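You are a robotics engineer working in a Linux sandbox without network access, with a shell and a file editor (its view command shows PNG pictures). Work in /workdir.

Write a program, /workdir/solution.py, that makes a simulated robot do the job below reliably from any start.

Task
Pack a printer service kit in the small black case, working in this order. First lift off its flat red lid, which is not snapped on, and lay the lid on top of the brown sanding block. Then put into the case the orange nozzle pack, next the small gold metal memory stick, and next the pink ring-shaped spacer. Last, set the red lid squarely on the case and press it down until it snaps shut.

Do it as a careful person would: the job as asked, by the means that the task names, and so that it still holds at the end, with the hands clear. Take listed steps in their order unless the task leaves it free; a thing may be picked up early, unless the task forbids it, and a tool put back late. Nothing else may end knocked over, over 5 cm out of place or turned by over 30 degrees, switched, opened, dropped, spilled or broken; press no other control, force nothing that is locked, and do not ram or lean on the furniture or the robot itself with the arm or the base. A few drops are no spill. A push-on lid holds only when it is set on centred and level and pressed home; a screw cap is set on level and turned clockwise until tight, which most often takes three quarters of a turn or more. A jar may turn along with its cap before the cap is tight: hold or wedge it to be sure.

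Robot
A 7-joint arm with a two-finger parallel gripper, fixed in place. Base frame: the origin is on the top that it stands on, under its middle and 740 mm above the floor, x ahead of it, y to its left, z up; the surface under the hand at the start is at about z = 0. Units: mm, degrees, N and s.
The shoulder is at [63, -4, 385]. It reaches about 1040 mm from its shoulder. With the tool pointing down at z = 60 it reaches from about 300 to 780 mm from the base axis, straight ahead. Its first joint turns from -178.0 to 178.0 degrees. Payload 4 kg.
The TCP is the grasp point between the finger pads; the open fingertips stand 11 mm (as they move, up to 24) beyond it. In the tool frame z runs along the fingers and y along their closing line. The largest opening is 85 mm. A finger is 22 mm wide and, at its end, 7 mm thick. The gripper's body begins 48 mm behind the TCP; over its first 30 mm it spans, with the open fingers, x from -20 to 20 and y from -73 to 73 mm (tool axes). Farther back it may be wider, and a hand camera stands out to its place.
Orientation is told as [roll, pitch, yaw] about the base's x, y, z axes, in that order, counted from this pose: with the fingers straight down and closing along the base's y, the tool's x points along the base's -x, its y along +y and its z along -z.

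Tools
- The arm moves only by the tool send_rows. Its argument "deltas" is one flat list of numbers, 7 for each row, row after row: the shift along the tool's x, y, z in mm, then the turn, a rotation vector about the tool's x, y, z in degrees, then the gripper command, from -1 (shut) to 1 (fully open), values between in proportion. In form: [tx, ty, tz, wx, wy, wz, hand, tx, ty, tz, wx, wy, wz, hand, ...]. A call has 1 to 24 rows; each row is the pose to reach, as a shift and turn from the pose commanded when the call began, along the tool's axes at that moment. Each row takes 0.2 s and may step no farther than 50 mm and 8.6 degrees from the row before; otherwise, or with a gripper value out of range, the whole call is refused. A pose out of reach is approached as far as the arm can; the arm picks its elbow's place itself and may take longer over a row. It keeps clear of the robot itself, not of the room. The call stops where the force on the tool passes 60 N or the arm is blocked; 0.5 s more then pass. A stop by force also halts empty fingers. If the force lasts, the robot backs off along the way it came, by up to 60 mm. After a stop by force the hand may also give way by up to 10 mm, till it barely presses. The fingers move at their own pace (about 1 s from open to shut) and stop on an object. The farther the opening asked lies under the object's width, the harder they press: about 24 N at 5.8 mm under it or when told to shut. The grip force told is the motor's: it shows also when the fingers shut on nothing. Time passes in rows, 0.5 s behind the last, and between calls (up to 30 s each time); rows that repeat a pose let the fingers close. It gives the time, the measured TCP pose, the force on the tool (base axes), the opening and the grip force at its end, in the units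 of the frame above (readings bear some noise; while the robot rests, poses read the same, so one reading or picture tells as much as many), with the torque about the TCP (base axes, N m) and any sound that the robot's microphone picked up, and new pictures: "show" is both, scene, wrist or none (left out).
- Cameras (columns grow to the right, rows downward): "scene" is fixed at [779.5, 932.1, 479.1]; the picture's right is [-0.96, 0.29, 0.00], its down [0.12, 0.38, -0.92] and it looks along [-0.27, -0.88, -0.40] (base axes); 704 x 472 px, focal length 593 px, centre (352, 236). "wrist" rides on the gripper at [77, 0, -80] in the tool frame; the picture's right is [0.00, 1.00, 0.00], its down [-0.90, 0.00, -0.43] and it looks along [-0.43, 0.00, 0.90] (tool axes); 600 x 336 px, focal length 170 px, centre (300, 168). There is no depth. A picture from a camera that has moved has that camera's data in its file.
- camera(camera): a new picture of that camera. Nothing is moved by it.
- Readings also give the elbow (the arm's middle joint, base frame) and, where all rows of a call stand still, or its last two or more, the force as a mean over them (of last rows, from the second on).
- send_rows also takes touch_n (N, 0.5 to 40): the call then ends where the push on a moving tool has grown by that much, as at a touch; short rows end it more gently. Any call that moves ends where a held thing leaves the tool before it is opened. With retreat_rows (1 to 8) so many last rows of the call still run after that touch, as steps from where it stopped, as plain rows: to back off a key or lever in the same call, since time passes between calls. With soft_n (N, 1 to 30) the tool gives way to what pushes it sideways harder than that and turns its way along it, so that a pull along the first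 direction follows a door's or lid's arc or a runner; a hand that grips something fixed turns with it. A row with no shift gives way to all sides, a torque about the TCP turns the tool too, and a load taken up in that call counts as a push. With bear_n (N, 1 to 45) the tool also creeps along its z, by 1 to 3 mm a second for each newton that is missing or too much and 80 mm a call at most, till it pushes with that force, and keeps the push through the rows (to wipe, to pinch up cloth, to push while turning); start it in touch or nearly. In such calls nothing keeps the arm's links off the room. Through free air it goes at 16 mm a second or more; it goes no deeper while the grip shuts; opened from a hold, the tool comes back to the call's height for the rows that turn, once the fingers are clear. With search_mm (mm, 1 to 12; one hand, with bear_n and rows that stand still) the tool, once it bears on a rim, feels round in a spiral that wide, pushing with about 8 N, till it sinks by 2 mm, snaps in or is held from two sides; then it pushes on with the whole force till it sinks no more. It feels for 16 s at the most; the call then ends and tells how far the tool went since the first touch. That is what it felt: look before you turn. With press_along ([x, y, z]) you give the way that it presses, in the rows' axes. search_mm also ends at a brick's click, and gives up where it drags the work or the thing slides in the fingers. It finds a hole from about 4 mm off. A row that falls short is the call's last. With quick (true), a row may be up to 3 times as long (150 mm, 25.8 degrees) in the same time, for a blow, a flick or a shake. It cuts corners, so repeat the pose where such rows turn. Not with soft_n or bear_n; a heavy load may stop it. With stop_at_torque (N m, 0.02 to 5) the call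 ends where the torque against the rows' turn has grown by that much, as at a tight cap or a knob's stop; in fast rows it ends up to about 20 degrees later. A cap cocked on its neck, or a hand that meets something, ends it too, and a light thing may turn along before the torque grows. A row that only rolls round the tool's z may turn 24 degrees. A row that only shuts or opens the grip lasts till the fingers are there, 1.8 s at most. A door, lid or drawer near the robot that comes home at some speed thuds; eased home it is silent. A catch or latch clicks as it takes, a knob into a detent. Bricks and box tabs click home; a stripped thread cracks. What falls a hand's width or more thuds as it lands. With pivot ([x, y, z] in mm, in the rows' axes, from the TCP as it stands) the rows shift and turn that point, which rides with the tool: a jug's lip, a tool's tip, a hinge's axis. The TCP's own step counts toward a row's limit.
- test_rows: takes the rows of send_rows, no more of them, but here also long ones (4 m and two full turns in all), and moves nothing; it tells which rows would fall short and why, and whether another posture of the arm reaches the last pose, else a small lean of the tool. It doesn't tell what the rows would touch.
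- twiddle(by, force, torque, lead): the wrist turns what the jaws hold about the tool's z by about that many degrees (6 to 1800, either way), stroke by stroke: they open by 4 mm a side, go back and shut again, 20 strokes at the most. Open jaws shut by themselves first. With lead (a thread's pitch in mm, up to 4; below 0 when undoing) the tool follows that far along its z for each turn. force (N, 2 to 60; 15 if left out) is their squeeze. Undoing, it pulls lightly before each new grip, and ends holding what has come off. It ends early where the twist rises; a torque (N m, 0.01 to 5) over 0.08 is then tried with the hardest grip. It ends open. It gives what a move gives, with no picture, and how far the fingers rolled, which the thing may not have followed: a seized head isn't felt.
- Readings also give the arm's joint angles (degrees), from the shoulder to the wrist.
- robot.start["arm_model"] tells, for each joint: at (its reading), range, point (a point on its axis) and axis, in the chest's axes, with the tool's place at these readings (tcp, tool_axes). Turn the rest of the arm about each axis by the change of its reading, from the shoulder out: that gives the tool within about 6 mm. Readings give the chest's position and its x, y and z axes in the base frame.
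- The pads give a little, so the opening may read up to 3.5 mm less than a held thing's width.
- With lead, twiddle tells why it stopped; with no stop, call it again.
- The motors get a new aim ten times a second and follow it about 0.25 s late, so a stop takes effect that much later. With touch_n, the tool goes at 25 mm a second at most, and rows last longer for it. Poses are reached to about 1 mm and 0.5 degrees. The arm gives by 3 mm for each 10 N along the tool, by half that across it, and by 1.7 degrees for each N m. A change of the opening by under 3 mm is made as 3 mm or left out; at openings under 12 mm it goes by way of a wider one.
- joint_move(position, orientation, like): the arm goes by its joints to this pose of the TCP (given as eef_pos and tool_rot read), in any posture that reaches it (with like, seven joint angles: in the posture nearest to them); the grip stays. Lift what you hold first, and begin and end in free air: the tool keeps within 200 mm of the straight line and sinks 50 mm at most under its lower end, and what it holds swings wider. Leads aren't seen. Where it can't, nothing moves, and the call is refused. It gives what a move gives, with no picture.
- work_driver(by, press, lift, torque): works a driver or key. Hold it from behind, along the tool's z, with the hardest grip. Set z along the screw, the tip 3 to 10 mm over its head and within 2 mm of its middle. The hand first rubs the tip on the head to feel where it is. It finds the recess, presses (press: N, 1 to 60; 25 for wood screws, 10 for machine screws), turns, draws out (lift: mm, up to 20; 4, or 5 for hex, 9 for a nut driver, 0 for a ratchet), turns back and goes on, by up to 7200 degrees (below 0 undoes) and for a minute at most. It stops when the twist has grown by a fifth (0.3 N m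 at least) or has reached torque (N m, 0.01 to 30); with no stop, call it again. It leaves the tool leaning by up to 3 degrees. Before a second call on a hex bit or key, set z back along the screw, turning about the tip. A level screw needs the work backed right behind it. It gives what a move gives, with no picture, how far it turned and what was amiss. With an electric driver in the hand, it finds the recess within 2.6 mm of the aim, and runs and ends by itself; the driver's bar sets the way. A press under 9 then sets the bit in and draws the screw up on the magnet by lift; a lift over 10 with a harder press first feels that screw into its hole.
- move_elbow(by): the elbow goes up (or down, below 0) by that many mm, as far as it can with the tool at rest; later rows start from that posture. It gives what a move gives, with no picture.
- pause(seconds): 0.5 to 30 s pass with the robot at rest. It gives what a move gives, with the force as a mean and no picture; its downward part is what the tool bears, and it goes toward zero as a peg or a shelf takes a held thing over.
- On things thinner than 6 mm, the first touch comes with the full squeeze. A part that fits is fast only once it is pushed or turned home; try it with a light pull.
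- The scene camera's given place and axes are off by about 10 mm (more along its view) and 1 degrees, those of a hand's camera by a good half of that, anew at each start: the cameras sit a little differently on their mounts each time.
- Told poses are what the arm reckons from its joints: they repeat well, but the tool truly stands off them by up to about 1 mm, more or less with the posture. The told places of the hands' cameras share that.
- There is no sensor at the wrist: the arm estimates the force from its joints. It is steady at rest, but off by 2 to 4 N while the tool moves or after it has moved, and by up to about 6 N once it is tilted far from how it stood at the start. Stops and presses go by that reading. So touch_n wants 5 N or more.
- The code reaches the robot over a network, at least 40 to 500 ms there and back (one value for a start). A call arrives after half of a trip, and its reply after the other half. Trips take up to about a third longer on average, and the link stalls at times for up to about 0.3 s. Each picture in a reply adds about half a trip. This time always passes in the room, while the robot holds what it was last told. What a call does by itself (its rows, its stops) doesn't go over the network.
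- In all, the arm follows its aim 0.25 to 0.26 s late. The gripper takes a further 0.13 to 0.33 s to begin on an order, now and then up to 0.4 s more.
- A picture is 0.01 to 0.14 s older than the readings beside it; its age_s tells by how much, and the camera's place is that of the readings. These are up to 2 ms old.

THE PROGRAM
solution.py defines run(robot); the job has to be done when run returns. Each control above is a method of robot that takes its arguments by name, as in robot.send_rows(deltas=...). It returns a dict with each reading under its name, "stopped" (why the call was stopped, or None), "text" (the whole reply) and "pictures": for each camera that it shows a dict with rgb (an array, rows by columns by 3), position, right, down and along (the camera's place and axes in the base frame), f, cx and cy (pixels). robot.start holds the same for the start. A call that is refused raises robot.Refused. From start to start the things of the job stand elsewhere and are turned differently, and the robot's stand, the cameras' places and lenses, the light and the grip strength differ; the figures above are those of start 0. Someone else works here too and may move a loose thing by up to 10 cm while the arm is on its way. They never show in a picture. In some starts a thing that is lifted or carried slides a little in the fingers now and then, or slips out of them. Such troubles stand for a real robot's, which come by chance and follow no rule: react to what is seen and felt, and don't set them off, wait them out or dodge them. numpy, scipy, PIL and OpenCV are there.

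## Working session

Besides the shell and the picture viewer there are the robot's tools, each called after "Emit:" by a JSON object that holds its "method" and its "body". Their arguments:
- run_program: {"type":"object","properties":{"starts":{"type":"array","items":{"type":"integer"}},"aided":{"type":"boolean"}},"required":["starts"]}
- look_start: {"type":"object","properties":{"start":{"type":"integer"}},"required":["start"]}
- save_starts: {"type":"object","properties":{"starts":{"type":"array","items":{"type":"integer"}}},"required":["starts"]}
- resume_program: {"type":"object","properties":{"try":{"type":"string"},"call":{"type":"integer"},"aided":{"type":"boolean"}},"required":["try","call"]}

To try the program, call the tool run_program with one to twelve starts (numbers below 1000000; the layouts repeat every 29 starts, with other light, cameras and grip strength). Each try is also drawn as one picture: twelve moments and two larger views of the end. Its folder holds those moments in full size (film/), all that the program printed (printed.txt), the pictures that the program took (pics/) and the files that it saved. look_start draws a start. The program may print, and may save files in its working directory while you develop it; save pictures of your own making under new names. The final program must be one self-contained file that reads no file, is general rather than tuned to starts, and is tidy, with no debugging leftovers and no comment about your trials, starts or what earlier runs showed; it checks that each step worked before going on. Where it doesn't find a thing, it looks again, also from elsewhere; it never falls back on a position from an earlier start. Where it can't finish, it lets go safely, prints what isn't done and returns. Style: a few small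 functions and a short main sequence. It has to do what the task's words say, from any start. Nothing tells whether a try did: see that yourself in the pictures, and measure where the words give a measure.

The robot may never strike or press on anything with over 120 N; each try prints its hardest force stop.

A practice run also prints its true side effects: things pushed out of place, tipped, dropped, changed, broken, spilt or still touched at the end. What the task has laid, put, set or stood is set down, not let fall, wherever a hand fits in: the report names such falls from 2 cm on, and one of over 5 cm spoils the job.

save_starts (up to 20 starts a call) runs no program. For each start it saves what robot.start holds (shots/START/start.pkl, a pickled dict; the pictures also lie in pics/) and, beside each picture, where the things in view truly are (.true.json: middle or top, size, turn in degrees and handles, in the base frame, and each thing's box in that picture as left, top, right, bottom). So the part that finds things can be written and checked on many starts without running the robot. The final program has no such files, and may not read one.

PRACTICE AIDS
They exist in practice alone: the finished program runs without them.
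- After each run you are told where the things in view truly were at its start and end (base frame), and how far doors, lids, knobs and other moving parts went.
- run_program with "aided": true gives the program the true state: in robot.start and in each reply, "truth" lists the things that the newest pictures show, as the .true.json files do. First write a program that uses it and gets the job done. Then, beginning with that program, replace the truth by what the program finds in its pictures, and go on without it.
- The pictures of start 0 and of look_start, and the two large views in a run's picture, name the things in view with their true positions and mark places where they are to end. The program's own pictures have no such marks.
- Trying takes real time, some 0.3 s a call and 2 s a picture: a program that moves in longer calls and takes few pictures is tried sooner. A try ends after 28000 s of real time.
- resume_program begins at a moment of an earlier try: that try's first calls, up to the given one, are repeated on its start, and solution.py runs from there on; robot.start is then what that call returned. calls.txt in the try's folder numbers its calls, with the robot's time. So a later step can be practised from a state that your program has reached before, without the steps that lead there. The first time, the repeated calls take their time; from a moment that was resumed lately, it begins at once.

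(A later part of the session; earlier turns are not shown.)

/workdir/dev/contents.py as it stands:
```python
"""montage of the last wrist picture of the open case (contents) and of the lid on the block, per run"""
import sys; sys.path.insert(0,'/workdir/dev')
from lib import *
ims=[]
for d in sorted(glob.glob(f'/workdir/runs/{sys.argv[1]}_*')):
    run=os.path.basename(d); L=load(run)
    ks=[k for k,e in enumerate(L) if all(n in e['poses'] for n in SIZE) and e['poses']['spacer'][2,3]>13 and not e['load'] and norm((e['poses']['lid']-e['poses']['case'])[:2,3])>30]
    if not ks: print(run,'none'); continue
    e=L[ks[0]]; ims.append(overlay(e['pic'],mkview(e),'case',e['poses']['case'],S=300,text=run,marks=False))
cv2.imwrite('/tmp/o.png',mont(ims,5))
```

View /tmp/o.png

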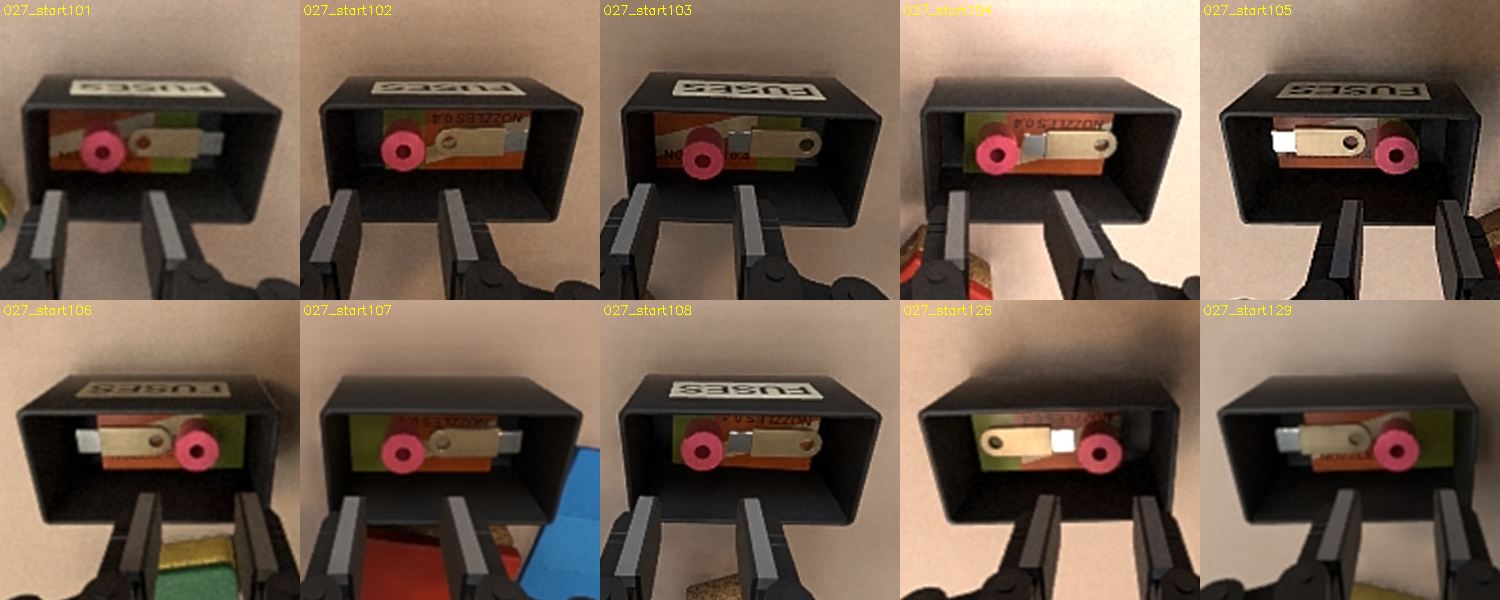

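Emit:
{"method": "run_program", "body": {"starts": [109,110,111,112,113,114,115,116,117,118]}}

```text
start 109: the program ran to its end; ended at 318 s after 173 calls; force stops 0; side effects: none; picture: runs/028_start109/film.png
truly, at the start (base frame, mm): fuse case lid middle [430.0, -313.0, 67.0], turned 155.0 degrees; sanding block middle [166.0, -221.0, 15.0], turned 116.0 degrees; nozzle pack middle [654.0, -118.0, 9.0], turned 50.0 degrees; fuse case middle [430.0, -313.0, 30.0], turned 155.0 degrees; metal memory stick middle [226.0, 208.0, 3.0], turned -7.0 degrees; pink printed spacer middle [514.0, -265.0, 10.0], turned -5.0 degrees; insulating tape middle [-64.0, -460.0, 430.0], turned 135.0 degrees; masking tape middle [-28.0, -580.0, 433.0], turned 135.0 degrees; orange filament spool middle [127.0, -735.0, 453.0], turned 175.0 degrees; grey printed bracket middle [239.0, -454.0, 18.0], turned -77.0 degrees; cross screwdriver middle [184.0, -495.0, 15.0], turned 137.0 degrees; tweezer leaf middle [249.0, -370.0, 4.0], turned to -0.0 degrees (shut 0.0, open 4.0); steel tweezers middle [250.0, -363.0, 4.0], turned 121.0 degrees; wire brush middle [93.0, -331.0, 20.0], turned 136.0 degrees; blue printed gear middle [308.0, -520.0, 10.0], turned 34.0 degrees; parts bin middle [57.0, -601.0, 63.0], turned 135.0 degrees
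truly, at the end (base frame, mm): fuse case lid middle [431.0, -313.0, 67.0], turned 155.0 degrees; sanding block middle [166.0, -221.0, 15.0], turned 116.0 degrees; fuse case middle [431.0, -313.0, 30.0], turned 155.0 degrees; pink printed cube middle [354.0, -478.0, 13.0], turned 71.0 degrees; steel tweezers middle [250.0, -363.0, 4.0], turned 121.0 degrees; tweezer leaf middle [249.0, -370.0, 4.0], turned to -0.0 degrees (shut 0.0, open 4.0); stuck first layer middle [594.0, -467.0, 9.0], turned 135.0 degrees; spare build plate middle [594.0, -467.0, 3.0], turned 135.0 degrees; green printed cube middle [456.0, -548.0, 13.0], turned 172.0 degrees; grey printed bracket middle [239.0, -454.0, 18.0], turned -77.0 degrees; blue printed gear middle [308.0, -520.0, 10.0], turned 34.0 degrees; blue printed hook middle [373.0, -547.0, 8.0], turned -151.0 degrees; ruler middle [520.0, -541.0, 2.0], turned 135.0 degrees; sponge middle [247.0, -106.0, 16.0]; orange printed gear middle [470.0, -612.0, 10.0], turned 135.0 degrees; white printed spacer middle [376.0, -611.0, 10.0], turned -3.0 degrees
truly, parts that move: tweezer leaf turns from 0 (shut) to 4 (open) degrees: -0 at the start, -0 to -0 on the way, -0 at the end; sliding caliper jaw slides from 0 (shut) to 150 (open) mm: 21 at the start, 21 to 21 on the way, 21 at the end
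227 RETRY the fingers missed the spacer
240 RETRY the spacer has moved
end 317 snapped True cpu 31

start 110: the program ran to its end; ended at 370 s after 169 calls; force stops 0; side effects: none; picture: runs/028_start110/film.png
truly, at the start (base frame, mm): fuse case lid middle [449.0, 294.0, 67.0], turned 180.0 degrees; sanding block middle [382.0, 120.0, 15.0], turned 90.0 degrees; nozzle pack middle [823.0, 342.0, 9.0], turned -135.0 degrees; fuse case middle [450.0, 294.0, 30.0], turned 180.0 degrees; metal memory stick middle [405.0, 368.0, 3.0], turned -23.0 degrees; pink printed spacer middle [240.0, 365.0, 10.0], turned 43.0 degrees; sponge middle [250.0, 150.0, 16.0]; steel tweezers middle [434.0, -30.0, 4.0], turned 166.0 degrees; tweezer leaf middle [437.0, -36.0, 4.0], turned to -0.0 degrees (shut 0.0, open 4.0)
truly, at the end (base frame, mm): fuse case lid middle [449.0, 295.0, 67.0], turned -180.0 degrees; sanding block middle [382.0, 120.0, 15.0], turned 90.0 degrees; fuse case middle [448.0, 295.0, 30.0], turned 180.0 degrees; sponge middle [250.0, 150.0, 16.0]; steel tweezers middle [434.0, -30.0, 4.0], turned 166.0 degrees; tweezer leaf middle [437.0, -36.0, 4.0], turned to -0.0 degrees (shut 0.0, open 4.0); stuck first layer middle [750.0, 140.0, 9.0], turned 180.0 degrees; spare build plate middle [750.0, 140.0, 3.0], turned 180.0 degrees; pink printed cube middle [588.0, -38.0, 13.0], turned 116.0 degrees; grey printed bracket middle [490.0, -102.0, 18.0], turned -32.0 degrees; ruler middle [750.0, 35.0, 2.0], turned 180.0 degrees; green printed cube middle [710.0, -15.0, 13.0], turned -143.0 degrees
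truly, parts that move: tweezer leaf turns from 0 (shut) to 4 (open) degrees: -0 at the start, -0 to -0 on the way, -0 at the end
173 RETRY the fingers missed the pack
191 RETRY the pack has moved
end 369 snapped True cpu 20

start 111: the program ran to its end; ended at 275 s after 147 calls; force stops 0; side effects: none; picture: runs/028_start111/film.png
truly, at the start (base frame, mm): fuse case lid middle [399.0, 344.0, 67.0], turned 180.0 degrees; sanding block middle [385.0, 268.0, 15.0], turned -2.0 degrees; nozzle pack middle [562.0, 307.0, 9.0], turned 155.0 degrees; fuse case middle [400.0, 344.0, 30.0], turned 180.0 degrees; metal memory stick middle [148.0, 347.0, 3.0], turned -62.0 degrees; pink printed spacer middle [598.0, 466.0, 10.0], turned -146.0 degrees; sponge middle [200.0, 200.0, 16.0]
truly, at the end (base frame, mm): fuse case lid middle [401.0, 345.0, 67.0], turned 180.0 degrees; sanding block middle [386.0, 268.0, 15.0], turned -2.0 degrees; fuse case middle [401.0, 345.0, 30.0], turned 180.0 degrees; sponge middle [200.0, 200.0, 16.0]; steel tweezers middle [384.0, 20.0, 4.0], turned 166.0 degrees; tweezer leaf middle [387.0, 14.0, 4.0], turned to -0.0 degrees (shut 0.0, open 4.0); spare build plate middle [700.0, 190.0, 3.0], turned 180.0 degrees; pink printed cube middle [538.0, 12.0, 13.0], turned 116.0 degrees; grey printed bracket middle [440.0, -52.0, 18.0], turned -32.0 degrees; ruler middle [700.0, 85.0, 2.0], turned 180.0 degrees
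truly, parts that move: tweezer leaf turns from 0 (shut) to 4 (open) degrees: -0 at the start, -0 to -0 on the way, -0 at the end
end 274 snapped True cpu 21

start 112: the program ran to its end; ended at 291 s after 173 calls; force stops 0; side effects: none; picture: runs/028_start112/film.png
truly, at the start (base frame, mm): fuse case lid middle [124.0, -451.0, 67.0], turned 66.0 degrees; sanding block middle [4.0, -253.0, 15.0], turned -158.0 degrees; nozzle pack middle [271.0, -537.0, 9.0], turned 40.0 degrees; fuse case middle [124.0, -451.0, 30.0], turned 66.0 degrees; metal memory stick middle [307.0, -342.0, 3.0], turned -41.0 degrees; pink printed spacer middle [455.0, -542.0, 10.0], turned -103.0 degrees; stuck first layer middle [140.0, -700.0, 9.0], turned 90.0 degrees; spare build plate middle [140.0, -700.0, 3.0], turned 90.0 degrees; pink printed cube middle [-38.0, -538.0, 13.0], turned 26.0 degrees; steel tweezers middle [-30.0, -384.0, 4.0], turned 76.0 degrees; tweezer leaf middle [-36.0, -387.0, 4.0], turned to -0.0 degrees (shut 0.0, open 4.0); sponge middle [150.0, -200.0, 16.0]; ruler middle [35.0, -700.0, 2.0], turned 90.0 degrees; grey printed bracket middle [-102.0, -440.0, 18.0], turned -122.0 degrees
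truly, at the end (base frame, mm): fuse case lid middle [126.0, -451.0, 67.0], turned 66.0 degrees; sanding block middle [4.0, -253.0, 15.0], turned -158.0 degrees; fuse case middle [126.0, -451.0, 30.0], turned 66.0 degrees; steel tweezers middle [-30.0, -384.0, 4.0], turned 76.0 degrees; tweezer leaf middle [-36.0, -387.0, 4.0], turned to -0.0 degrees (shut 0.0, open 4.0); pink printed cube middle [-38.0, -538.0, 13.0], turned 26.0 degrees; grey printed bracket middle [-102.0, -440.0, 18.0], turned -122.0 degrees; blue printed gear middle [-100.0, -535.0, 10.0], turned -11.0 degrees; sponge middle [150.0, -200.0, 16.0]; spare build plate middle [140.0, -700.0, 3.0], turned 90.0 degrees; ruler middle [35.0, -700.0, 2.0], turned 90.0 degrees; cross screwdriver middle [-170.0, -430.0, 15.0], turned 92.0 degrees; wire brush middle [-118.0, -250.0, 20.0], turned 91.0 degrees; pliers middle [-212.0, -209.0, 8.0], turned 90.0 degrees
truly, parts that move: tweezer leaf turns from 0 (shut) to 4 (open) degrees: -0 at the start, -0 to -0 on the way, -0 at the end; sliding caliper jaw slides from 0 (shut) to 150 (open) mm: 21 at the start, 21 to 21 on the way, 21 at the end
173 RETRY the fingers missed the stick
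185 RETRY the stick has moved
end 291 snapped True cpu 28

start 113: the program ran to its end; ended at 302 s after 159 calls; force stops 0; side effects: none; picture: runs/028_start113/film.png
truly, at the start (base frame, mm): fuse case lid middle [552.0, 217.0, 67.0], turned -88.0 degrees; sanding block middle [437.0, 77.0, 15.0], turned -127.0 degrees; nozzle pack middle [722.0, 429.0, 9.0], turned 46.0 degrees; fuse case middle [552.0, 217.0, 30.0], turned -88.0 degrees; metal memory stick middle [194.0, 469.0, 3.0], turned 119.0 degrees; pink printed spacer middle [364.0, 220.0, 10.0], turned -166.0 degrees; sponge middle [250.0, 150.0, 16.0]; tweezer leaf middle [437.0, -36.0, 4.0], turned to -0.0 degrees (shut 0.0, open 4.0); steel tweezers middle [434.0, -30.0, 4.0], turned 166.0 degrees; pink printed cube middle [588.0, -38.0, 13.0], turned 116.0 degrees; grey printed bracket middle [490.0, -102.0, 18.0], turned -32.0 degrees; wire brush middle [300.0, -118.0, 20.0], turned -179.0 degrees; blue printed gear middle [585.0, -100.0, 10.0], turned 79.0 degrees
truly, at the end (base frame, mm): fuse case lid middle [551.0, 217.0, 67.0], turned -87.0 degrees; sanding block middle [437.0, 77.0, 15.0], turned -127.0 degrees; fuse case middle [551.0, 217.0, 30.0], turned -88.0 degrees; stuck first layer middle [750.0, 140.0, 9.0], turned 180.0 degrees; spare build plate middle [750.0, 140.0, 3.0], turned 180.0 degrees; pink printed cube middle [588.0, -38.0, 13.0], turned 116.0 degrees; steel tweezers middle [434.0, -30.0, 4.0], turned 166.0 degrees; ruler middle [750.0, 35.0, 2.0], turned 180.0 degrees; green printed cube middle [710.0, -15.0, 13.0], turned -143.0 degrees; tweezer leaf middle [437.0, -36.0, 4.0], turned to -0.0 degrees (shut 0.0, open 4.0);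 sponge middle [250.0, 150.0, 16.0]; blue printed hook middle [651.0, -73.0, 8.0], turned -106.0 degrees; blue printed gear middle [585.0, -100.0, 10.0], turned 79.0 degrees; grey printed bracket middle [490.0, -102.0, 18.0], turned -32.0 degrees; orange printed gear middle [765.0, -50.0, 10.0], turned 180.0 degrees; orange printed star middle [818.0, -19.0, 6.0], turned 153.0 degrees
truly, parts that move: tweezer leaf turns from 0 (shut) to 4 (open) degrees: -0 at the start, -0 to -0 on the way, -0 at the end
end 301 snapped True cpu 23

start 114: the program ran to its end; ended at 250 s after 145 calls; force stops 0; side effects: none; picture: runs/028_start114/film.png
truly, at the start (base frame, mm): fuse case lid middle [489.0, 208.0, 67.0], turned 163.0 degrees; sanding block middle [346.0, 141.0, 15.0], turned 84.0 degrees; nozzle pack middle [543.0, 384.0, 9.0], turned 101.0 degrees; fuse case middle [490.0, 208.0, 30.0], turned 163.0 degrees; metal memory stick middle [430.0, 473.0, 3.0], turned -37.0 degrees; pink printed spacer middle [301.0, 453.0, 10.0], turned 1.0 degrees; steel tweezers middle [434.0, 20.0, 4.0], turned 166.0 degrees; tweezer leaf middle [437.0, 14.0, 4.0], turned to -0.0 degrees (shut 0.0, open 4.0); pink printed cube middle [588.0, 12.0, 13.0], turned 116.0 degrees; grey printed bracket middle [490.0, -52.0, 18.0], turned -32.0 degrees; blue printed gear middle [585.0, -50.0, 10.0], turned 79.0 degrees; insulating tape middle [280.0, -270.0, 430.0], turned 180.0 degrees; cross screwdriver middle [480.0, -120.0, 15.0], turned -178.0 degrees; blue printed hook middle [651.0, -23.0, 8.0], turned -106.0 degrees; masking tape middle [390.0, -330.0, 433.0], turned 180.0 degrees; green printed cube middle [710.0, 35.0, 13.0], turned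 -143.0 degrees
truly, at the end (base frame, mm): fuse case lid middle [489.0, 210.0, 66.0], turned 163.0 degrees; sanding block middle [346.0, 141.0, 15.0], turned 84.0 degrees; fuse case middle [489.0, 210.0, 30.0], turned 163.0 degrees; steel tweezers middle [434.0, 20.0, 4.0], turned 166.0 degrees; tweezer leaf middle [437.0, 14.0, 4.0], turned to -0.0 degrees (shut 0.0, open 4.0); pink printed cube middle [588.0, 12.0, 13.0], turned 116.0 degrees; sponge middle [250.0, 200.0, 16.0]; grey printed bracket middle [490.0, -52.0, 18.0], turned -32.0 degrees; stuck first layer middle [750.0, 190.0, 9.0], turned 180.0 degrees; spare build plate middle [750.0, 190.0, 3.0], turned 180.0 degrees; blue printed gear middle [585.0, -50.0, 10.0], turned 79.0 degrees; green printed cube middle [710.0, 35.0, 13.0], turned -143.0 degrees; blue printed hook middle [651.0, -23.0, 8.0], turned -106.0 degrees; ruler middle [750.0, 85.0, 2.0], turned 180.0 degrees; cross screwdriver middle [480.0, -120.0, 15.0], turned -178.0 degrees; white printed spacer middle [698.0, -66.0, 10.0], turned 42.0 degrees
truly, parts that move: tweezer leaf turns from 0 (shut) to 4 (open) degrees: -0 at the start, -0 to -0 on the way, -0 at the end
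end 250 snapped True cpu 20

start 115: the program ran to its end; ended at 260 s after 149 calls; force stops 0; side effects: none; picture: runs/028_start115/film.png
truly, at the start (base frame, mm): fuse case lid middle [405.0, 220.0, 67.0], turned 138.0 degrees; sanding block middle [526.0, 69.0, 15.0], turned 24.0 degrees; nozzle pack middle [772.0, 401.0, 9.0], turned -8.0 degrees; fuse case middle [406.0, 219.0, 30.0], turned 139.0 degrees; metal memory stick middle [210.0, 430.0, 3.0], turned 26.0 degrees; pink printed spacer middle [276.0, 380.0, 10.0], turned -160.0 degrees; sponge middle [250.0, 150.0, 16.0]
truly, at the end (base frame, mm): fuse case lid middle [406.0, 219.0, 67.0], turned 138.0 degrees; sanding block middle [526.0, 69.0, 15.0], turned 24.0 degrees; fuse case middle [405.0, 219.0, 30.0], turned 138.0 degrees; sponge middle [250.0, 150.0, 16.0]; steel tweezers middle [434.0, -30.0, 4.0], turned 166.0 degrees; tweezer leaf middle [437.0, -36.0, 4.0], turned to -0.0 degrees (shut 0.0, open 4.0); pink printed cube middle [588.0, -38.0, 13.0], turned 116.0 degrees; grey printed bracket middle [490.0, -102.0, 18.0], turned -32.0 degrees; stuck first layer middle [750.0, 140.0, 9.0], turned 180.0 degrees; spare build plate middle [750.0, 140.0, 3.0], turned 180.0 degrees; wire brush middle [300.0, -118.0, 20.0], turned -179.0 degrees; blue printed gear middle [585.0, -100.0, 10.0], turned 79.0 degrees; green printed cube middle [710.0, -15.0, 13.0], turned -143.0 degrees; blue printed hook middle [651.0, -73.0, 8.0], turned -106.0 degrees; ruler middle [750.0, 35.0, 2.0], turned 180.0 degrees; cross screwdriver middle [480.0, -170.0, 15.0], turned -178.0 degrees
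truly, parts that move: tweezer leaf turns from 0 (shut) to 4 (open) degrees: -0 at the start, -0 to -0 on the way, -0 at the end
end 260 snapped True cpu 22

start 116: the program ran to its end; ended at 260 s after 140 calls; force stops 0; side effects: none; picture: runs/028_start116/film.png
truly, at the start (base frame, mm): fuse case lid middle [525.0, 41.0, 67.0], turned 84.0 degrees; sanding block middle [407.0, 170.0, 15.0], turned 138.0 degrees; nozzle pack middle [810.0, 228.0, 9.0], turned 35.0 degrees; fuse case middle [525.0, 41.0, 30.0], turned 84.0 degrees; metal memory stick middle [355.0, 53.0, 3.0], turned -91.0 degrees; pink printed spacer middle [647.0, 414.0, 10.0], turned -1.0 degrees; sponge middle [250.0, 100.0, 16.0]
truly, at the end (base frame, mm): fuse case lid middle [526.0, 40.0, 67.0], turned 83.0 degrees; sanding block middle [407.0, 170.0, 15.0], turned 138.0 degrees; fuse case middle [526.0, 41.0, 30.0], turned 84.0 degrees; pink printed cube middle [588.0, -88.0, 13.0], turned 116.0 degrees; steel tweezers middle [434.0, -80.0, 4.0], turned 166.0 degrees; tweezer leaf middle [437.0, -86.0, 4.0], turned to -0.0 degrees (shut 0.0, open 4.0); grey printed bracket middle [490.0, -152.0, 18.0], turned -32.0 degrees; blue printed gear middle [585.0, -150.0, 10.0], turned 79.0 degrees; green printed cube middle [710.0, -65.0, 13.0], turned -143.0 degrees; blue printed hook middle [651.0, -123.0, 8.0], turned -106.0 degrees; stuck first layer middle [750.0, 90.0, 9.0], turned 180.0 degrees; spare build plate middle [750.0, 90.0, 3.0], turned 180.0 degrees; ruler middle [750.0, -15.0, 2.0], turned 180.0 degrees; cross screwdriver middle [480.0, -220.0, 15.0], turned -178.0 degrees; white printed spacer middle [698.0, -166.0, 10.0], turned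 42.0 degrees; orange printed gear middle [765.0, -100.0, 10.0], turned 180.0 degrees
truly, parts that move: tweezer leaf turns from 0 (shut) to 4 (open) degrees: -0 at the start, -0 to -0 on the way, -0 at the end
end 260 snapped True cpu 18

start 117: the program ran to its end; ended at 304 s after 143 calls; force stops 0; side effects: none; picture: runs/028_start117/film.png
truly, at the start (base frame, mm): fuse case lid middle [363.0, 228.0, 67.0], turned -57.0 degrees; sanding block middle [381.0, 68.0, 15.0], turned -62.0 degrees; nozzle pack middle [708.0, 428.0, 9.0], turned 170.0 degrees; fuse case middle [362.0, 228.0, 30.0], turned -57.0 degrees; metal memory stick middle [414.0, 406.0, 3.0], turned -171.0 degrees; pink printed spacer middle [470.0, 124.0, 10.0], turned 34.0 degrees; sponge middle [250.0, 150.0, 16.0]
truly, at the end (base frame, mm): fuse case lid middle [363.0, 228.0, 67.0], turned -57.0 degrees; sanding block middle [381.0, 68.0, 15.0], turned -62.0 degrees; fuse case middle [363.0, 229.0, 30.0], turned -57.0 degrees; sponge middle [250.0, 150.0, 16.0]; tweezer leaf middle [437.0, -36.0, 4.0], turned to -0.0 degrees (shut 0.0, open 4.0); steel tweezers middle [434.0, -30.0, 4.0], turned 166.0 degrees; pink printed cube middle [588.0, -38.0, 13.0], turned 116.0 degrees; grey printed bracket middle [490.0, -102.0, 18.0], turned -32.0 degrees; wire brush middle [300.0, -118.0, 20.0], turned -179.0 degrees; microfibre cloth middle [23.0, 55.0, 3.0], its own corners [[174.0, 222.0, 3.0], [-142.0, 205.0, 4.0], [-128.0, -111.0, 3.0], [190.0, -96.0, 5.0]], 100% lying open; blue printed gear middle [585.0, -100.0, 10.0], turned 79.0 degrees; stuck first layer middle [750.0, 140.0, 9.0], turned 180.0 degrees; spare build plate middle [750.0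, 140.0, 3.0], turned 180.0 degrees
truly, parts that move: tweezer leaf turns from 0 (shut) to 4 (open) degrees: -0 at the start, -0 to -0 on the way, -0 at the end
end 303 snapped True cpu 21

start 118: the program ran to its end; ended at 297 s after 155 calls; force stops 0; side effects: none; picture: runs/028_start118/film.png
truly, at the start (base frame, mm): fuse case lid middle [388.0, 207.0, 67.0], turned 180.0 degrees; sanding block middle [526.0, 74.0, 15.0], turned 29.0 degrees; nozzle pack middle [394.0, 310.0, 9.0], turned 177.0 degrees; fuse case middle [388.0, 207.0, 30.0], turned 180.0 degrees; metal memory stick middle [240.0, 448.0, 3.0], turned -161.0 degrees; pink printed spacer middle [561.0, 393.0, 10.0], turned 130.0 degrees; sponge middle [250.0, 150.0, 16.0]
truly, at the end (base frame, mm): fuse case lid middle [389.0, 208.0, 66.0], turned 180.0 degrees; sanding block middle [527.0, 74.0, 15.0], turned 29.0 degrees; fuse case middle [389.0, 208.0, 30.0], turned 180.0 degrees; sponge middle [250.0, 150.0, 16.0]; tweezer leaf middle [437.0, -36.0, 4.0], turned to -0.0 degrees (shut 0.0, open 4.0); steel tweezers middle [434.0, -30.0, 4.0], turned 166.0 degrees; pink printed cube middle [588.0, -38.0, 13.0], turned 116.0 degrees; grey printed bracket middle [490.0, -102.0, 18.0], turned -32.0 degrees; wire brush middle [300.0, -118.0, 20.0], turned -179.0 degrees; blue printed gear middle [585.0, -100.0, 10.0], turned 79.0 degrees; spare build plate middle [750.0, 140.0, 3.0], turned 180.0 degrees; cross screwdriver middle [480.0, -170.0, 15.0], turned -178.0 degrees; microfibre cloth middle [23.0, 55.0, 3.0], its own corners [[174.0, 222.0, 3.0], [-142.0, 205.0, 4.0], [-128.0, -111.0, 3.0], [190.0, -96.0, 5.0]], 100% lying open
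truly, parts that move: tweezer leaf turns from 0 (shut) to 4 (open) degrees: -0 at the start, -0 to -0 on the way, -0 at the end
202 RETRY the spacer slipped out
end 296 snapped True cpu 20
```

Emit:
{"method": "run_program", "body": {"starts": [119,120,121,122,123,124,125,127,128,150]}}

```text
start 119: the program ran to its end; ended at 314 s after 150 calls; force stops 0; side effects: none; picture: runs/029_start119/film.png
truly, at the start (base frame, mm): fuse case lid middle [443.0, -104.0, 67.0], turned 98.0 degrees; sanding block middle [203.0, -221.0, 15.0], turned -116.0 degrees; nozzle pack middle [442.0, -274.0, 9.0], turned -173.0 degrees; fuse case middle [443.0, -105.0, 30.0], turned 98.0 degrees; metal memory stick middle [598.0, 2.0, 3.0], turned -44.0 degrees; pink printed spacer middle [433.0, 71.0, 10.0], turned -111.0 degrees; pink printed cube middle [389.0, -443.0, 13.0], turned 71.0 degrees; steel tweezers middle [285.0, -328.0, 4.0], turned 121.0 degrees; tweezer leaf middle [284.0, -334.0, 4.0], turned to -0.0 degrees (shut 0.0, open 4.0); grey printed bracket middle [274.0, -419.0, 18.0], turned -77.0 degrees; blue printed gear middle [343.0, -484.0, 10.0], turned 34.0 degrees; blue printed hook middle [408.0, -512.0, 8.0], turned -151.0 degrees; green printed cube middle [491.0, -513.0, 13.0], turned 172.0 degrees; cross screwdriver middle [219.0, -460.0, 15.0], turned 137.0 degrees; ruler middle [555.0, -506.0, 2.0], turned 135.0 degrees; stuck first layer middle [629.0, -431.0, 9.0], turned 135.0 degrees
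truly, at the end (base frame, mm): fuse case lid middle [444.0, -103.0, 67.0], turned 99.0 degrees; sanding block middle [203.0, -221.0, 15.0], turned -115.0 degrees; fuse case middle [443.0, -103.0, 30.0], turned 98.0 degrees; sponge middle [283.0, -71.0, 16.0]; tweezer leaf middle [284.0, -334.0, 4.0], turned to -0.0 degrees (shut 0.0, open 4.0); steel tweezers middle [285.0, -328.0, 4.0], turned 121.0 degrees; pink printed cube middle [389.0, -443.0, 13.0], turned 71.0 degrees; grey printed bracket middle [274.0, -419.0, 18.0], turned -77.0 degrees; wire brush middle [129.0, -296.0, 20.0], turned 136.0 degrees; stuck first layer middle [629.0, -431.0, 9.0], turned 135.0 degrees; spare build plate middle [629.0, -431.0, 3.0], turned 135.0 degrees; blue printed gear middle [343.0, -484.0, 10.0], turned 34.0 degrees; green printed cube middle [491.0, -513.0, 13.0], turned 172.0 degrees; microfibre cloth middle [55.0, 22.0, 3.0], its own corners [[280.0, 35.0, 3.0], [45.0, 245.0, 4.0], [-169.0, 12.0, 3.0], [66.0, -203.0, 5.0]], 100% lying open; blue printed hook middle [408.0, -512.0, 8.0], turned -151.0 degrees
truly, parts that move: tweezer leaf turns from 0 (shut) to 4 (open) degrees: -0 at the start, -0 to -0 on the way, -0 at the end
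61 confirm pack [ 115. -533.    8.] False pic 14
end 314 snapped True cpu 20

start 120: the program ran to its end; ended at 278 s after 151 calls; force stops 0; side effects: none; picture: runs/029_start120/film.png
truly, at the start (base frame, mm): fuse case lid middle [417.0, -105.0, 67.0], turned -132.0 degrees; sanding block middle [503.0, -193.0, 15.0], turned 156.0 degrees; nozzle pack middle [721.0, -103.0, 9.0], turned 86.0 degrees; fuse case middle [417.0, -104.0, 30.0], turned -132.0 degrees; metal memory stick middle [275.0, 95.0, 3.0], turned 110.0 degrees; pink printed spacer middle [595.0, -50.0, 10.0], turned 112.0 degrees; sponge middle [283.0, -71.0, 16.0]
truly, at the end (base frame, mm): fuse case lid middle [415.0, -106.0, 67.0], turned -132.0 degrees; sanding block middle [503.0, -193.0, 15.0], turned 156.0 degrees; fuse case middle [415.0, -106.0, 30.0], turned -132.0 degrees; sponge middle [283.0, -71.0, 16.0]; tweezer leaf middle [284.0, -334.0, 4.0], turned to -0.0 degrees (shut 0.0, open 4.0); steel tweezers middle [285.0, -328.0, 4.0], turned 121.0 degrees; pink printed cube middle [389.0, -443.0, 13.0], turned 71.0 degrees; grey printed bracket middle [274.0, -419.0, 18.0], turned -77.0 degrees; wire brush middle [129.0, -296.0, 20.0], turned 136.0 degrees; microfibre cloth middle [55.0, 22.0, 3.0], its own corners [[280.0, 35.0, 3.0], [45.0, 245.0, 4.0], [-169.0, 12.0, 3.0], [66.0, -203.0, 5.0]], 100% lying open; blue printed gear middle [343.0, -484.0, 10.0], turned 34.0 degrees; stuck first layer middle [629.0, -431.0, 9.0], turned 135.0 degrees; spare build plate middle [629.0, -431.0, 3.0], turned 135.0 degrees; cross screwdriver middle [219.0, -460.0, 15.0], turned 137.0 degrees; blue printed hook middle [408.0, -512.0, 8.0], turned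 -151.0 degrees; green printed cube middle [491.0, -513.0, 13.0], turned 172.0 degrees
truly, parts that move: tweezer leaf turns from 0 (shut) to 4 (open) degrees: -0 at the start, -0 to -0 on the way, -0 at the end
end 277 snapped True cpu 23

start 121: the program ran to its end; ended at 407 s after 188 calls; force stops 0; side effects: none; picture: runs/029_start121/film.png
truly, at the start (base frame, mm): fuse case lid middle [381.0, 246.0, 67.0], turned 0.0 degrees; sanding block middle [458.0, 137.0, 15.0], turned 79.0 degrees; nozzle pack middle [810.0, 345.0, 9.0], turned 21.0 degrees; fuse case middle [381.0, 246.0, 30.0], turned 0.0 degrees; metal memory stick middle [420.0, 306.0, 3.0], turned -21.0 degrees; pink printed spacer middle [480.0, 518.0, 10.0], turned -161.0 degrees; sponge middle [250.0, 200.0, 16.0]
truly, at the end (base frame, mm): fuse case lid middle [380.0, 247.0, 67.0], turned -1.0 degrees; sanding block middle [458.0, 137.0, 15.0], turned 79.0 degrees; fuse case middle [380.0, 247.0, 30.0], turned 0.0 degrees; sponge middle [250.0, 200.0, 16.0]; tweezer leaf middle [437.0, 14.0, 4.0], turned to -0.0 degrees (shut 0.0, open 4.0); steel tweezers middle [434.0, 20.0, 4.0], turned 166.0 degrees; grey printed bracket middle [490.0, -52.0, 18.0], turned -32.0 degrees; pink printed cube middle [588.0, 12.0, 13.0], turned 116.0 degrees; wire brush middle [300.0, -68.0, 20.0], turned -179.0 degrees; blue printed gear middle [585.0, -50.0, 10.0], turned 79.0 degrees; stuck first layer middle [750.0, 190.0, 9.0], turned 180.0 degrees; spare build plate middle [750.0, 190.0, 3.0], turned 180.0 degrees; cross screwdriver middle [480.0, -120.0, 15.0], turned -178.0 degrees; microfibre cloth middle [23.0, 105.0, 3.0], its own corners [[174.0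, 272.0, 3.0], [-142.0, 255.0, 4.0], [-128.0, -61.0, 3.0], [190.0, -46.0, 5.0]], 100% lying open; blue printed hook middle [651.0, -23.0, 8.0], turned -106.0 degrees; green printed cube middle [710.0, 35.0, 13.0], turned -143.0 degrees
truly, parts that move: tweezer leaf turns from 0 (shut) to 4 (open) degrees: -0 at the start, -0 to -0 on the way, -0 at the end
226 LAID stick True [594. 369. 105.] [34. 64. -1. 56.  1. 60. -3.]
226 RETRY the stick had to be moved first
252 RETRY the fingers missed the stick
279 RETRY the stick has moved
end 406 snapped True cpu 28

start 122: the program ran to its end; ended at 257 s after 140 calls; force stops 0; side effects: none; picture: runs/029_start122/film.png
truly, at the start (base frame, mm): fuse case lid middle [449.0, 362.0, 67.0], turned 180.0 degrees; sanding block middle [462.0, 145.0, 15.0], turned 48.0 degrees; nozzle pack middle [687.0, 361.0, 9.0], turned -141.0 degrees; fuse case middle [450.0, 362.0, 30.0], turned 180.0 degrees; metal memory stick middle [378.0, 521.0, 3.0], turned -160.0 degrees; pink printed spacer middle [595.0, 529.0, 10.0], turned 165.0 degrees; sponge middle [250.0, 200.0, 16.0]
truly, at the end (base frame, mm): fuse case lid middle [451.0, 365.0, 67.0], turned 180.0 degrees; sanding block middle [462.0, 145.0, 15.0], turned 48.0 degrees; fuse case middle [451.0, 364.0, 30.0], turned 180.0 degrees; sponge middle [250.0, 200.0, 16.0]; stuck first layer middle [750.0, 190.0, 9.0], turned 180.0 degrees; steel tweezers middle [434.0, 20.0, 4.0], turned 166.0 degrees; spare build plate middle [750.0, 190.0, 3.0], turned 180.0 degrees; tweezer leaf middle [437.0, 14.0, 4.0], turned to -0.0 degrees (shut 0.0, open 4.0); pink printed cube middle [588.0, 12.0, 13.0], turned 116.0 degrees; grey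 printed bracket middle [490.0, -52.0, 18.0], turned -32.0 degrees; ruler middle [750.0, 85.0, 2.0], turned 180.0 degrees
truly, parts that move: tweezer leaf turns from 0 (shut) to 4 (open) degrees: -0 at the start, -0 to -0 on the way, -0 at the end
end 256 snapped True cpu 14

start 123: the program ran to its end; ended at 328 s after 174 calls; force stops 0; side effects: none; picture: runs/029_start123/film.png
truly, at the start (base frame, mm): fuse case lid middle [533.0, 204.0, 67.0], turned 149.0 degrees; sanding block middle [363.0, 115.0, 15.0], turned -50.0 degrees; nozzle pack middle [848.0, 286.0, 9.0], turned 102.0 degrees; fuse case middle [534.0, 204.0, 30.0], turned 149.0 degrees; metal memory stick middle [204.0, 392.0, 3.0], turned -143.0 degrees; pink printed spacer middle [603.0, 428.0, 10.0], turned -37.0 degrees; sponge middle [250.0, 150.0, 16.0]
truly, at the end (base frame, mm): fuse case lid middle [534.0, 205.0, 66.0], turned 150.0 degrees; sanding block middle [363.0, 115.0, 15.0], turned -50.0 degrees; fuse case middle [534.0, 205.0, 30.0], turned 149.0 degrees; stuck first layer middle [750.0, 140.0, 9.0], turned 180.0 degrees; spare build plate middle [750.0, 140.0, 3.0], turned 180.0 degrees; pink printed cube middle [588.0, -38.0, 13.0], turned 116.0 degrees; steel tweezers middle [434.0, -30.0, 4.0], turned 166.0 degrees; tweezer leaf middle [437.0, -36.0, 4.0], turned to -0.0 degrees (shut 0.0, open 4.0); green printed cube middle [710.0, -15.0, 13.0], turned -143.0 degrees; ruler middle [750.0, 35.0, 2.0], turned 180.0 degrees; sponge middle [250.0, 150.0, 16.0]; blue printed hook middle [651.0, -73.0, 8.0], turned -106.0 degrees; grey printed bracket middle [490.0, -102.0, 18.0], turned -32.0 degrees; blue printed gear middle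 [585.0, -100.0, 10.0], turned 79.0 degrees; orange printed gear middle [765.0, -50.0, 10.0], turned 180.0 degrees; white printed spacer middle [698.0, -116.0, 10.0], turned 42.0 degrees
truly, parts that move: tweezer leaf turns from 0 (shut) to 4 (open) degrees: -0 at the start, -0 to -0 on the way, -0 at the end
169 LAID pack True [450. 334. 100.] [ 42.  46.  -1. 123. -11. -19.   6.]
169 RETRY the pack had to be moved first
end 327 snapped True cpu 23

start 124: the program ran to its end; ended at 243 s after 147 calls; force stops 0; side effects: none; picture: runs/029_start124/film.png
truly, at the start (base frame, mm): fuse case lid middle [247.0, -525.0, 67.0], turned -171.0 degrees; sanding block middle [65.0, -272.0, 15.0], turned -63.0 degrees; nozzle pack middle [391.0, -628.0, 9.0], turned -49.0 degrees; fuse case middle [248.0, -525.0, 30.0], turned -171.0 degrees; metal memory stick middle [504.0, -494.0, 3.0], turned -143.0 degrees; pink printed spacer middle [348.0, -307.0, 10.0], turned 31.0 degrees; sponge middle [200.0, -250.0, 16.0]; steel tweezers middle [20.0, -434.0, 4.0], turned 76.0 degrees; tweezer leaf middle [14.0, -437.0, 4.0], turned to -0.0 degrees (shut 0.0, open 4.0); pink printed cube middle [12.0, -588.0, 13.0], turned 26.0 degrees; stuck first layer middle [190.0, -750.0, 9.0], turned 90.0 degrees; spare build plate middle [190.0, -750.0, 3.0], turned 90.0 degrees; grey printed bracket middle [-52.0, -490.0, 18.0], turned -122.0 degrees; green printed cube middle [35.0, -710.0, 13.0], turned 127.0 degrees; blue printed gear middle [-50.0, -585.0, 10.0], turned -11.0 degrees; ruler middle [85.0, -750.0, 2.0], turned 90.0 degrees
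truly, at the end (base frame, mm): fuse case lid middle [247.0, -528.0, 67.0], turned -171.0 degrees; sanding block middle [65.0, -272.0, 15.0], turned -63.0 degrees; fuse case middle [247.0, -529.0, 30.0], turned -171.0 degrees; stuck first layer middle [190.0, -750.0, 9.0], turned 90.0 degrees; spare build plate middle [190.0, -750.0, 3.0], turned 90.0 degrees; pink printed cube middle [12.0, -588.0, 13.0], turned 26.0 degrees; steel tweezers middle [20.0, -434.0, 4.0], turned 76.0 degrees; tweezer leaf middle [14.0, -437.0, 4.0], turned to -0.0 degrees (shut 0.0, open 4.0); green printed cube middle [35.0, -710.0, 13.0], turned 127.0 degrees; sponge middle [200.0, -250.0, 16.0]; ruler middle [85.0, -750.0, 2.0], turned 90.0 degrees; grey printed bracket middle [-52.0, -490.0, 18.0], turned -122.0 degrees; blue printed hook middle [-23.0, -651.0, 8.0], turned 164.0 degrees; blue printed gear middle [-50.0, -585.0, 10.0], turned -11.0 degrees; orange printed gear middle [0.0, -765.0, 10.0], turned 90.0 degrees; white printed spacer middle [-66.0, -698.0, 10.0], turned -48.0 degrees
truly, parts that move: tweezer leaf turns from 0 (shut) to 4 (open) degrees: -0 at the start, -0 to -0 on the way, -0 at the end; sliding caliper jaw slides from 0 (shut) to 150 (open) mm: 21 at the start, 21 to 21 on the way, 21 at the end
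end 243 snapped True cpu 22

start 125: the program ran to its end; ended at 286 s after 149 calls; force stops 0; side effects: none; picture: runs/029_start125/film.png
truly, at the start (base frame, mm): fuse case lid middle [575.0, 199.0, 67.0], turned 90.0 degrees; sanding block middle [424.0, 96.0, 15.0], turned 44.0 degrees; nozzle pack middle [721.0, 356.0, 9.0], turned 139.0 degrees; fuse case middle [575.0, 198.0, 30.0], turned 90.0 degrees; metal memory stick middle [368.0, 260.0, 3.0], turned -103.0 degrees; pink printed spacer middle [569.0, 284.0, 10.0], turned 169.0 degrees; orange filament spool middle [610.0, -380.0, 453.0], turned -140.0 degrees; cross screwdriver middle [480.0, -170.0, 15.0], turned -178.0 degrees; grey printed bracket middle [490.0, -102.0, 18.0], turned -32.0 degrees; blue printed gear middle [585.0, -100.0, 10.0], turned 79.0 degrees; parts bin middle [465.0, -335.0, 63.0], turned 180.0 degrees; pink printed cube middle [588.0, -38.0, 13.0], turned 116.0 degrees; hex key middle [670.0, -165.0, 3.0], turned -175.0 degrees; steel tweezers middle [434.0, -30.0, 4.0], turned 166.0 degrees; tweezer leaf middle [437.0, -36.0, 4.0], turned to -0.0 degrees (shut 0.0, open 4.0); screw bin middle [630.0, -335.0, 63.0], turned 180.0 degrees
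truly, at the end (base frame, mm): fuse case lid middle [578.0, 199.0, 67.0], turned 90.0 degrees; sanding block middle [424.0, 96.0, 15.0], turned 44.0 degrees; fuse case middle [578.0, 199.0, 30.0], turned 90.0 degrees; stuck first layer middle [750.0, 140.0, 9.0], turned 180.0 degrees; spare build plate middle [750.0, 140.0, 3.0], turned 180.0 degrees; pink printed cube middle [588.0, -38.0, 13.0], turned 116.0 degrees; ruler middle [750.0, 35.0, 2.0], turned 180.0 degrees; green printed cube middle [710.0, -15.0, 13.0], turned -143.0 degrees; steel tweezers middle [434.0, -30.0, 4.0], turned 166.0 degrees; tweezer leaf middle [437.0, -36.0, 4.0], turned to -0.0 degrees (shut 0.0, open 4.0); blue printed hook middle [651.0, -73.0, 8.0], turned -106.0 degrees; blue printed gear middle [585.0, -100.0, 10.0], turned 79.0 degrees; grey printed bracket middle [490.0, -102.0, 18.0], turned -32.0 degrees; orange printed gear middle [765.0, -50.0, 10.0], turned 180.0 degrees; sponge middle [250.0, 150.0, 16.0]; orange printed star middle [818.0, -19.0, 6.0], turned 153.0 degrees
truly, parts that move: tweezer leaf turns from 0 (shut) to 4 (open) degrees: -0 at the start, -0 to -0 on the way, -0 at the end
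end 286 snapped True cpu 26

start 127: the program ran to its end; ended at 250 s after 139 calls; force stops 0; side effects: none; picture: runs/029_start127/film.png
truly, at the start (base frame, mm): fuse case lid middle [407.0, 157.0, 67.0], turned -122.0 degrees; sanding block middle [533.0, 16.0, 15.0], turned -175.0 degrees; nozzle pack middle [650.0, 354.0, 9.0], turned -92.0 degrees; fuse case middle [407.0, 157.0, 30.0], turned -122.0 degrees; metal memory stick middle [342.0, 295.0, 3.0], turned 138.0 degrees; pink printed spacer middle [567.0, 298.0, 10.0], turned 72.0 degrees; sponge middle [250.0, 100.0, 16.0]; steel tweezers middle [434.0, -80.0, 4.0], turned 166.0 degrees; tweezer leaf middle [437.0, -86.0, 4.0], turned to -0.0 degrees (shut 0.0, open 4.0); pink printed cube middle [588.0, -88.0, 13.0], turned 116.0 degrees; grey printed bracket middle [490.0, -152.0, 18.0], turned -32.0 degrees
truly, at the end (base frame, mm): fuse case lid middle [406.0, 158.0, 67.0], turned -122.0 degrees; sanding block middle [533.0, 16.0, 15.0], turned -175.0 degrees; fuse case middle [406.0, 158.0, 30.0], turned -122.0 degrees; sponge middle [250.0, 100.0, 16.0]; steel tweezers middle [434.0, -80.0, 4.0], turned 166.0 degrees; tweezer leaf middle [437.0, -86.0, 4.0], turned to -0.0 degrees (shut 0.0, open 4.0); pink printed cube middle [588.0, -88.0, 13.0], turned 116.0 degrees; grey printed bracket middle [490.0, -152.0, 18.0], turned -32.0 degrees; wire brush middle [300.0, -168.0, 20.0], turned -179.0 degrees; stuck first layer middle [750.0, 90.0, 9.0], turned 180.0 degrees; spare build plate middle [750.0, 90.0, 3.0], turned 180.0 degrees; blue printed gear middle [585.0, -150.0, 10.0], turned 79.0 degrees; green printed cube middle [710.0, -65.0, 13.0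], turned -143.0 degrees; blue printed hook middle [651.0, -123.0, 8.0], turned -106.0 degrees; cross screwdriver middle [480.0, -220.0, 15.0], turned -178.0 degrees; ruler middle [750.0, -15.0, 2.0], turned 180.0 degrees
truly, parts that move: tweezer leaf turns from 0 (shut) to 4 (open) degrees: -0 at the start, -0 to -0 on the way, -0 at the end
end 250 snapped True cpu 21

start 128: the program ran to its end; ended at 283 s after 170 calls; force stops 0; side effects: none; picture: runs/029_start128/film.png
truly, at the start (base frame, mm): fuse case lid middle [449.0, 253.0, 67.0], turned 180.0 degrees; sanding block middle [295.0, -31.0, 15.0], turned -91.0 degrees; nozzle pack middle [749.0, 399.0, 9.0], turned -2.0 degrees; fuse case middle [450.0, 253.0, 30.0], turned 180.0 degrees; metal memory stick middle [145.0, 336.0, 3.0], turned -83.0 degrees; pink printed spacer middle [347.0, 300.0, 10.0], turned 32.0 degrees; sponge middle [250.0, 100.0, 16.0]
truly, at the end (base frame, mm): fuse case lid middle [450.0, 254.0, 66.0], turned -180.0 degrees; sanding block middle [295.0, -31.0, 15.0], turned -91.0 degrees; fuse case middle [450.0, 254.0, 30.0], turned 180.0 degrees; sponge middle [250.0, 100.0, 16.0]; steel tweezers middle [434.0, -80.0, 4.0], turned 166.0 degrees; tweezer leaf middle [437.0, -86.0, 4.0], turned to -0.0 degrees (shut 0.0, open 4.0); stuck first layer middle [750.0, 90.0, 9.0], turned 180.0 degrees; spare build plate middle [750.0, 90.0, 3.0], turned 180.0 degrees; pink printed cube middle [588.0, -88.0, 13.0], turned 116.0 degrees; grey printed bracket middle [490.0, -152.0, 18.0], turned -32.0 degrees; ruler middle [750.0, -15.0, 2.0], turned 180.0 degrees; green printed cube middle [710.0, -65.0, 13.0], turned -143.0 degrees
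truly, parts that move: tweezer leaf turns from 0 (shut) to 4 (open) degrees: -0 at the start, -0 to -0 on the way, -0 at the end
167 RETRY the fingers missed the stick
180 RETRY the stick has moved
end 282 snapped True cpu 26

start 150: the program ran to its end; ended at 303 s after 178 calls; force stops 0; side effects: none; picture: runs/029_start150/film.png
truly, at the start (base frame, mm): fuse case lid middle [381.0, 246.0, 67.0], turned 0.0 degrees; sanding block middle [458.0, 137.0, 15.0], turned 79.0 degrees; nozzle pack middle [810.0, 345.0, 9.0], turned 21.0 degrees; fuse case middle [381.0, 246.0, 30.0], turned 0.0 degrees; metal memory stick middle [420.0, 306.0, 3.0], turned -21.0 degrees; pink printed spacer middle [480.0, 518.0, 10.0], turned -161.0 degrees; cross screwdriver middle [480.0, -120.0, 15.0], turned -178.0 degrees; blue printed gear middle [585.0, -50.0, 10.0], turned 79.0 degrees; grey printed bracket middle [490.0, -52.0, 18.0], turned -32.0 degrees; pink printed cube middle [588.0, 12.0, 13.0], turned 116.0 degrees; orange filament spool middle [610.0, -330.0, 453.0], turned -140.0 degrees; hex key middle [670.0, -115.0, 3.0], turned -175.0 degrees; blue printed hook middle [651.0, -23.0, 8.0], turned -106.0 degrees; white printed spacer middle [698.0, -66.0, 10.0], turned 42.0 degrees; steel tweezers middle [434.0, 20.0, 4.0], turned 166.0 degrees; tweezer leaf middle [437.0, 14.0, 4.0], turned to -0.0 degrees (shut 0.0, open 4.0)
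truly, at the end (base frame, mm): fuse case lid middle [380.0, 245.0, 67.0], turned 0.0 degrees; sanding block middle [458.0, 137.0, 15.0], turned 79.0 degrees; fuse case middle [380.0, 245.0, 30.0], turned 0.0 degrees; sponge middle [250.0, 200.0, 16.0]; tweezer leaf middle [437.0, 14.0, 4.0], turned to -0.0 degrees (shut 0.0, open 4.0); steel tweezers middle [434.0, 20.0, 4.0], turned 166.0 degrees; grey printed bracket middle [490.0, -52.0, 18.0], turned -32.0 degrees; pink printed cube middle [588.0, 12.0, 13.0], turned 116.0 degrees; wire brush middle [300.0, -68.0, 20.0], turned -179.0 degrees; blue printed gear middle [585.0, -50.0, 10.0], turned 79.0 degrees; stuck first layer middle [750.0, 190.0, 9.0], turned 180.0 degrees; spare build plate middle [750.0, 190.0, 3.0], turned 180.0 degrees; cross screwdriver middle [480.0, -120.0, 15.0], turned -178.0 degrees; microfibre cloth middle [23.0, 105.0, 3.0], its own corners [[174.0, 272.0, 3.0], [-142.0, 255.0, 4.0], [-128.0, -61.0, 3.0], [190.0, -46.0, 5.0]], 100% lying open; blue printed hook middle [651.0, -23.0, 8.0], turned -106.0 degrees; green printed cube middle [710.0, 35.0, 13.0], turned -143.0 degrees
truly, parts that move: tweezer leaf turns from 0 (shut) to 4 (open) degrees: -0 at the start, -0 to -0 on the way, -0 at the end
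49 confirm pack [455. 136.  39.] False pic 14
54 confirm pack [455. 136.  39.] False pic 15
187 RETRY the fingers missed the stick
204 RETRY the stick has moved
end 303 snapped True cpu 25
```

```bash
cd /workdir && OMP_NUM_THREADS=1 python3 dev/contents.py '02[89]'
```

```text
(no output)
```

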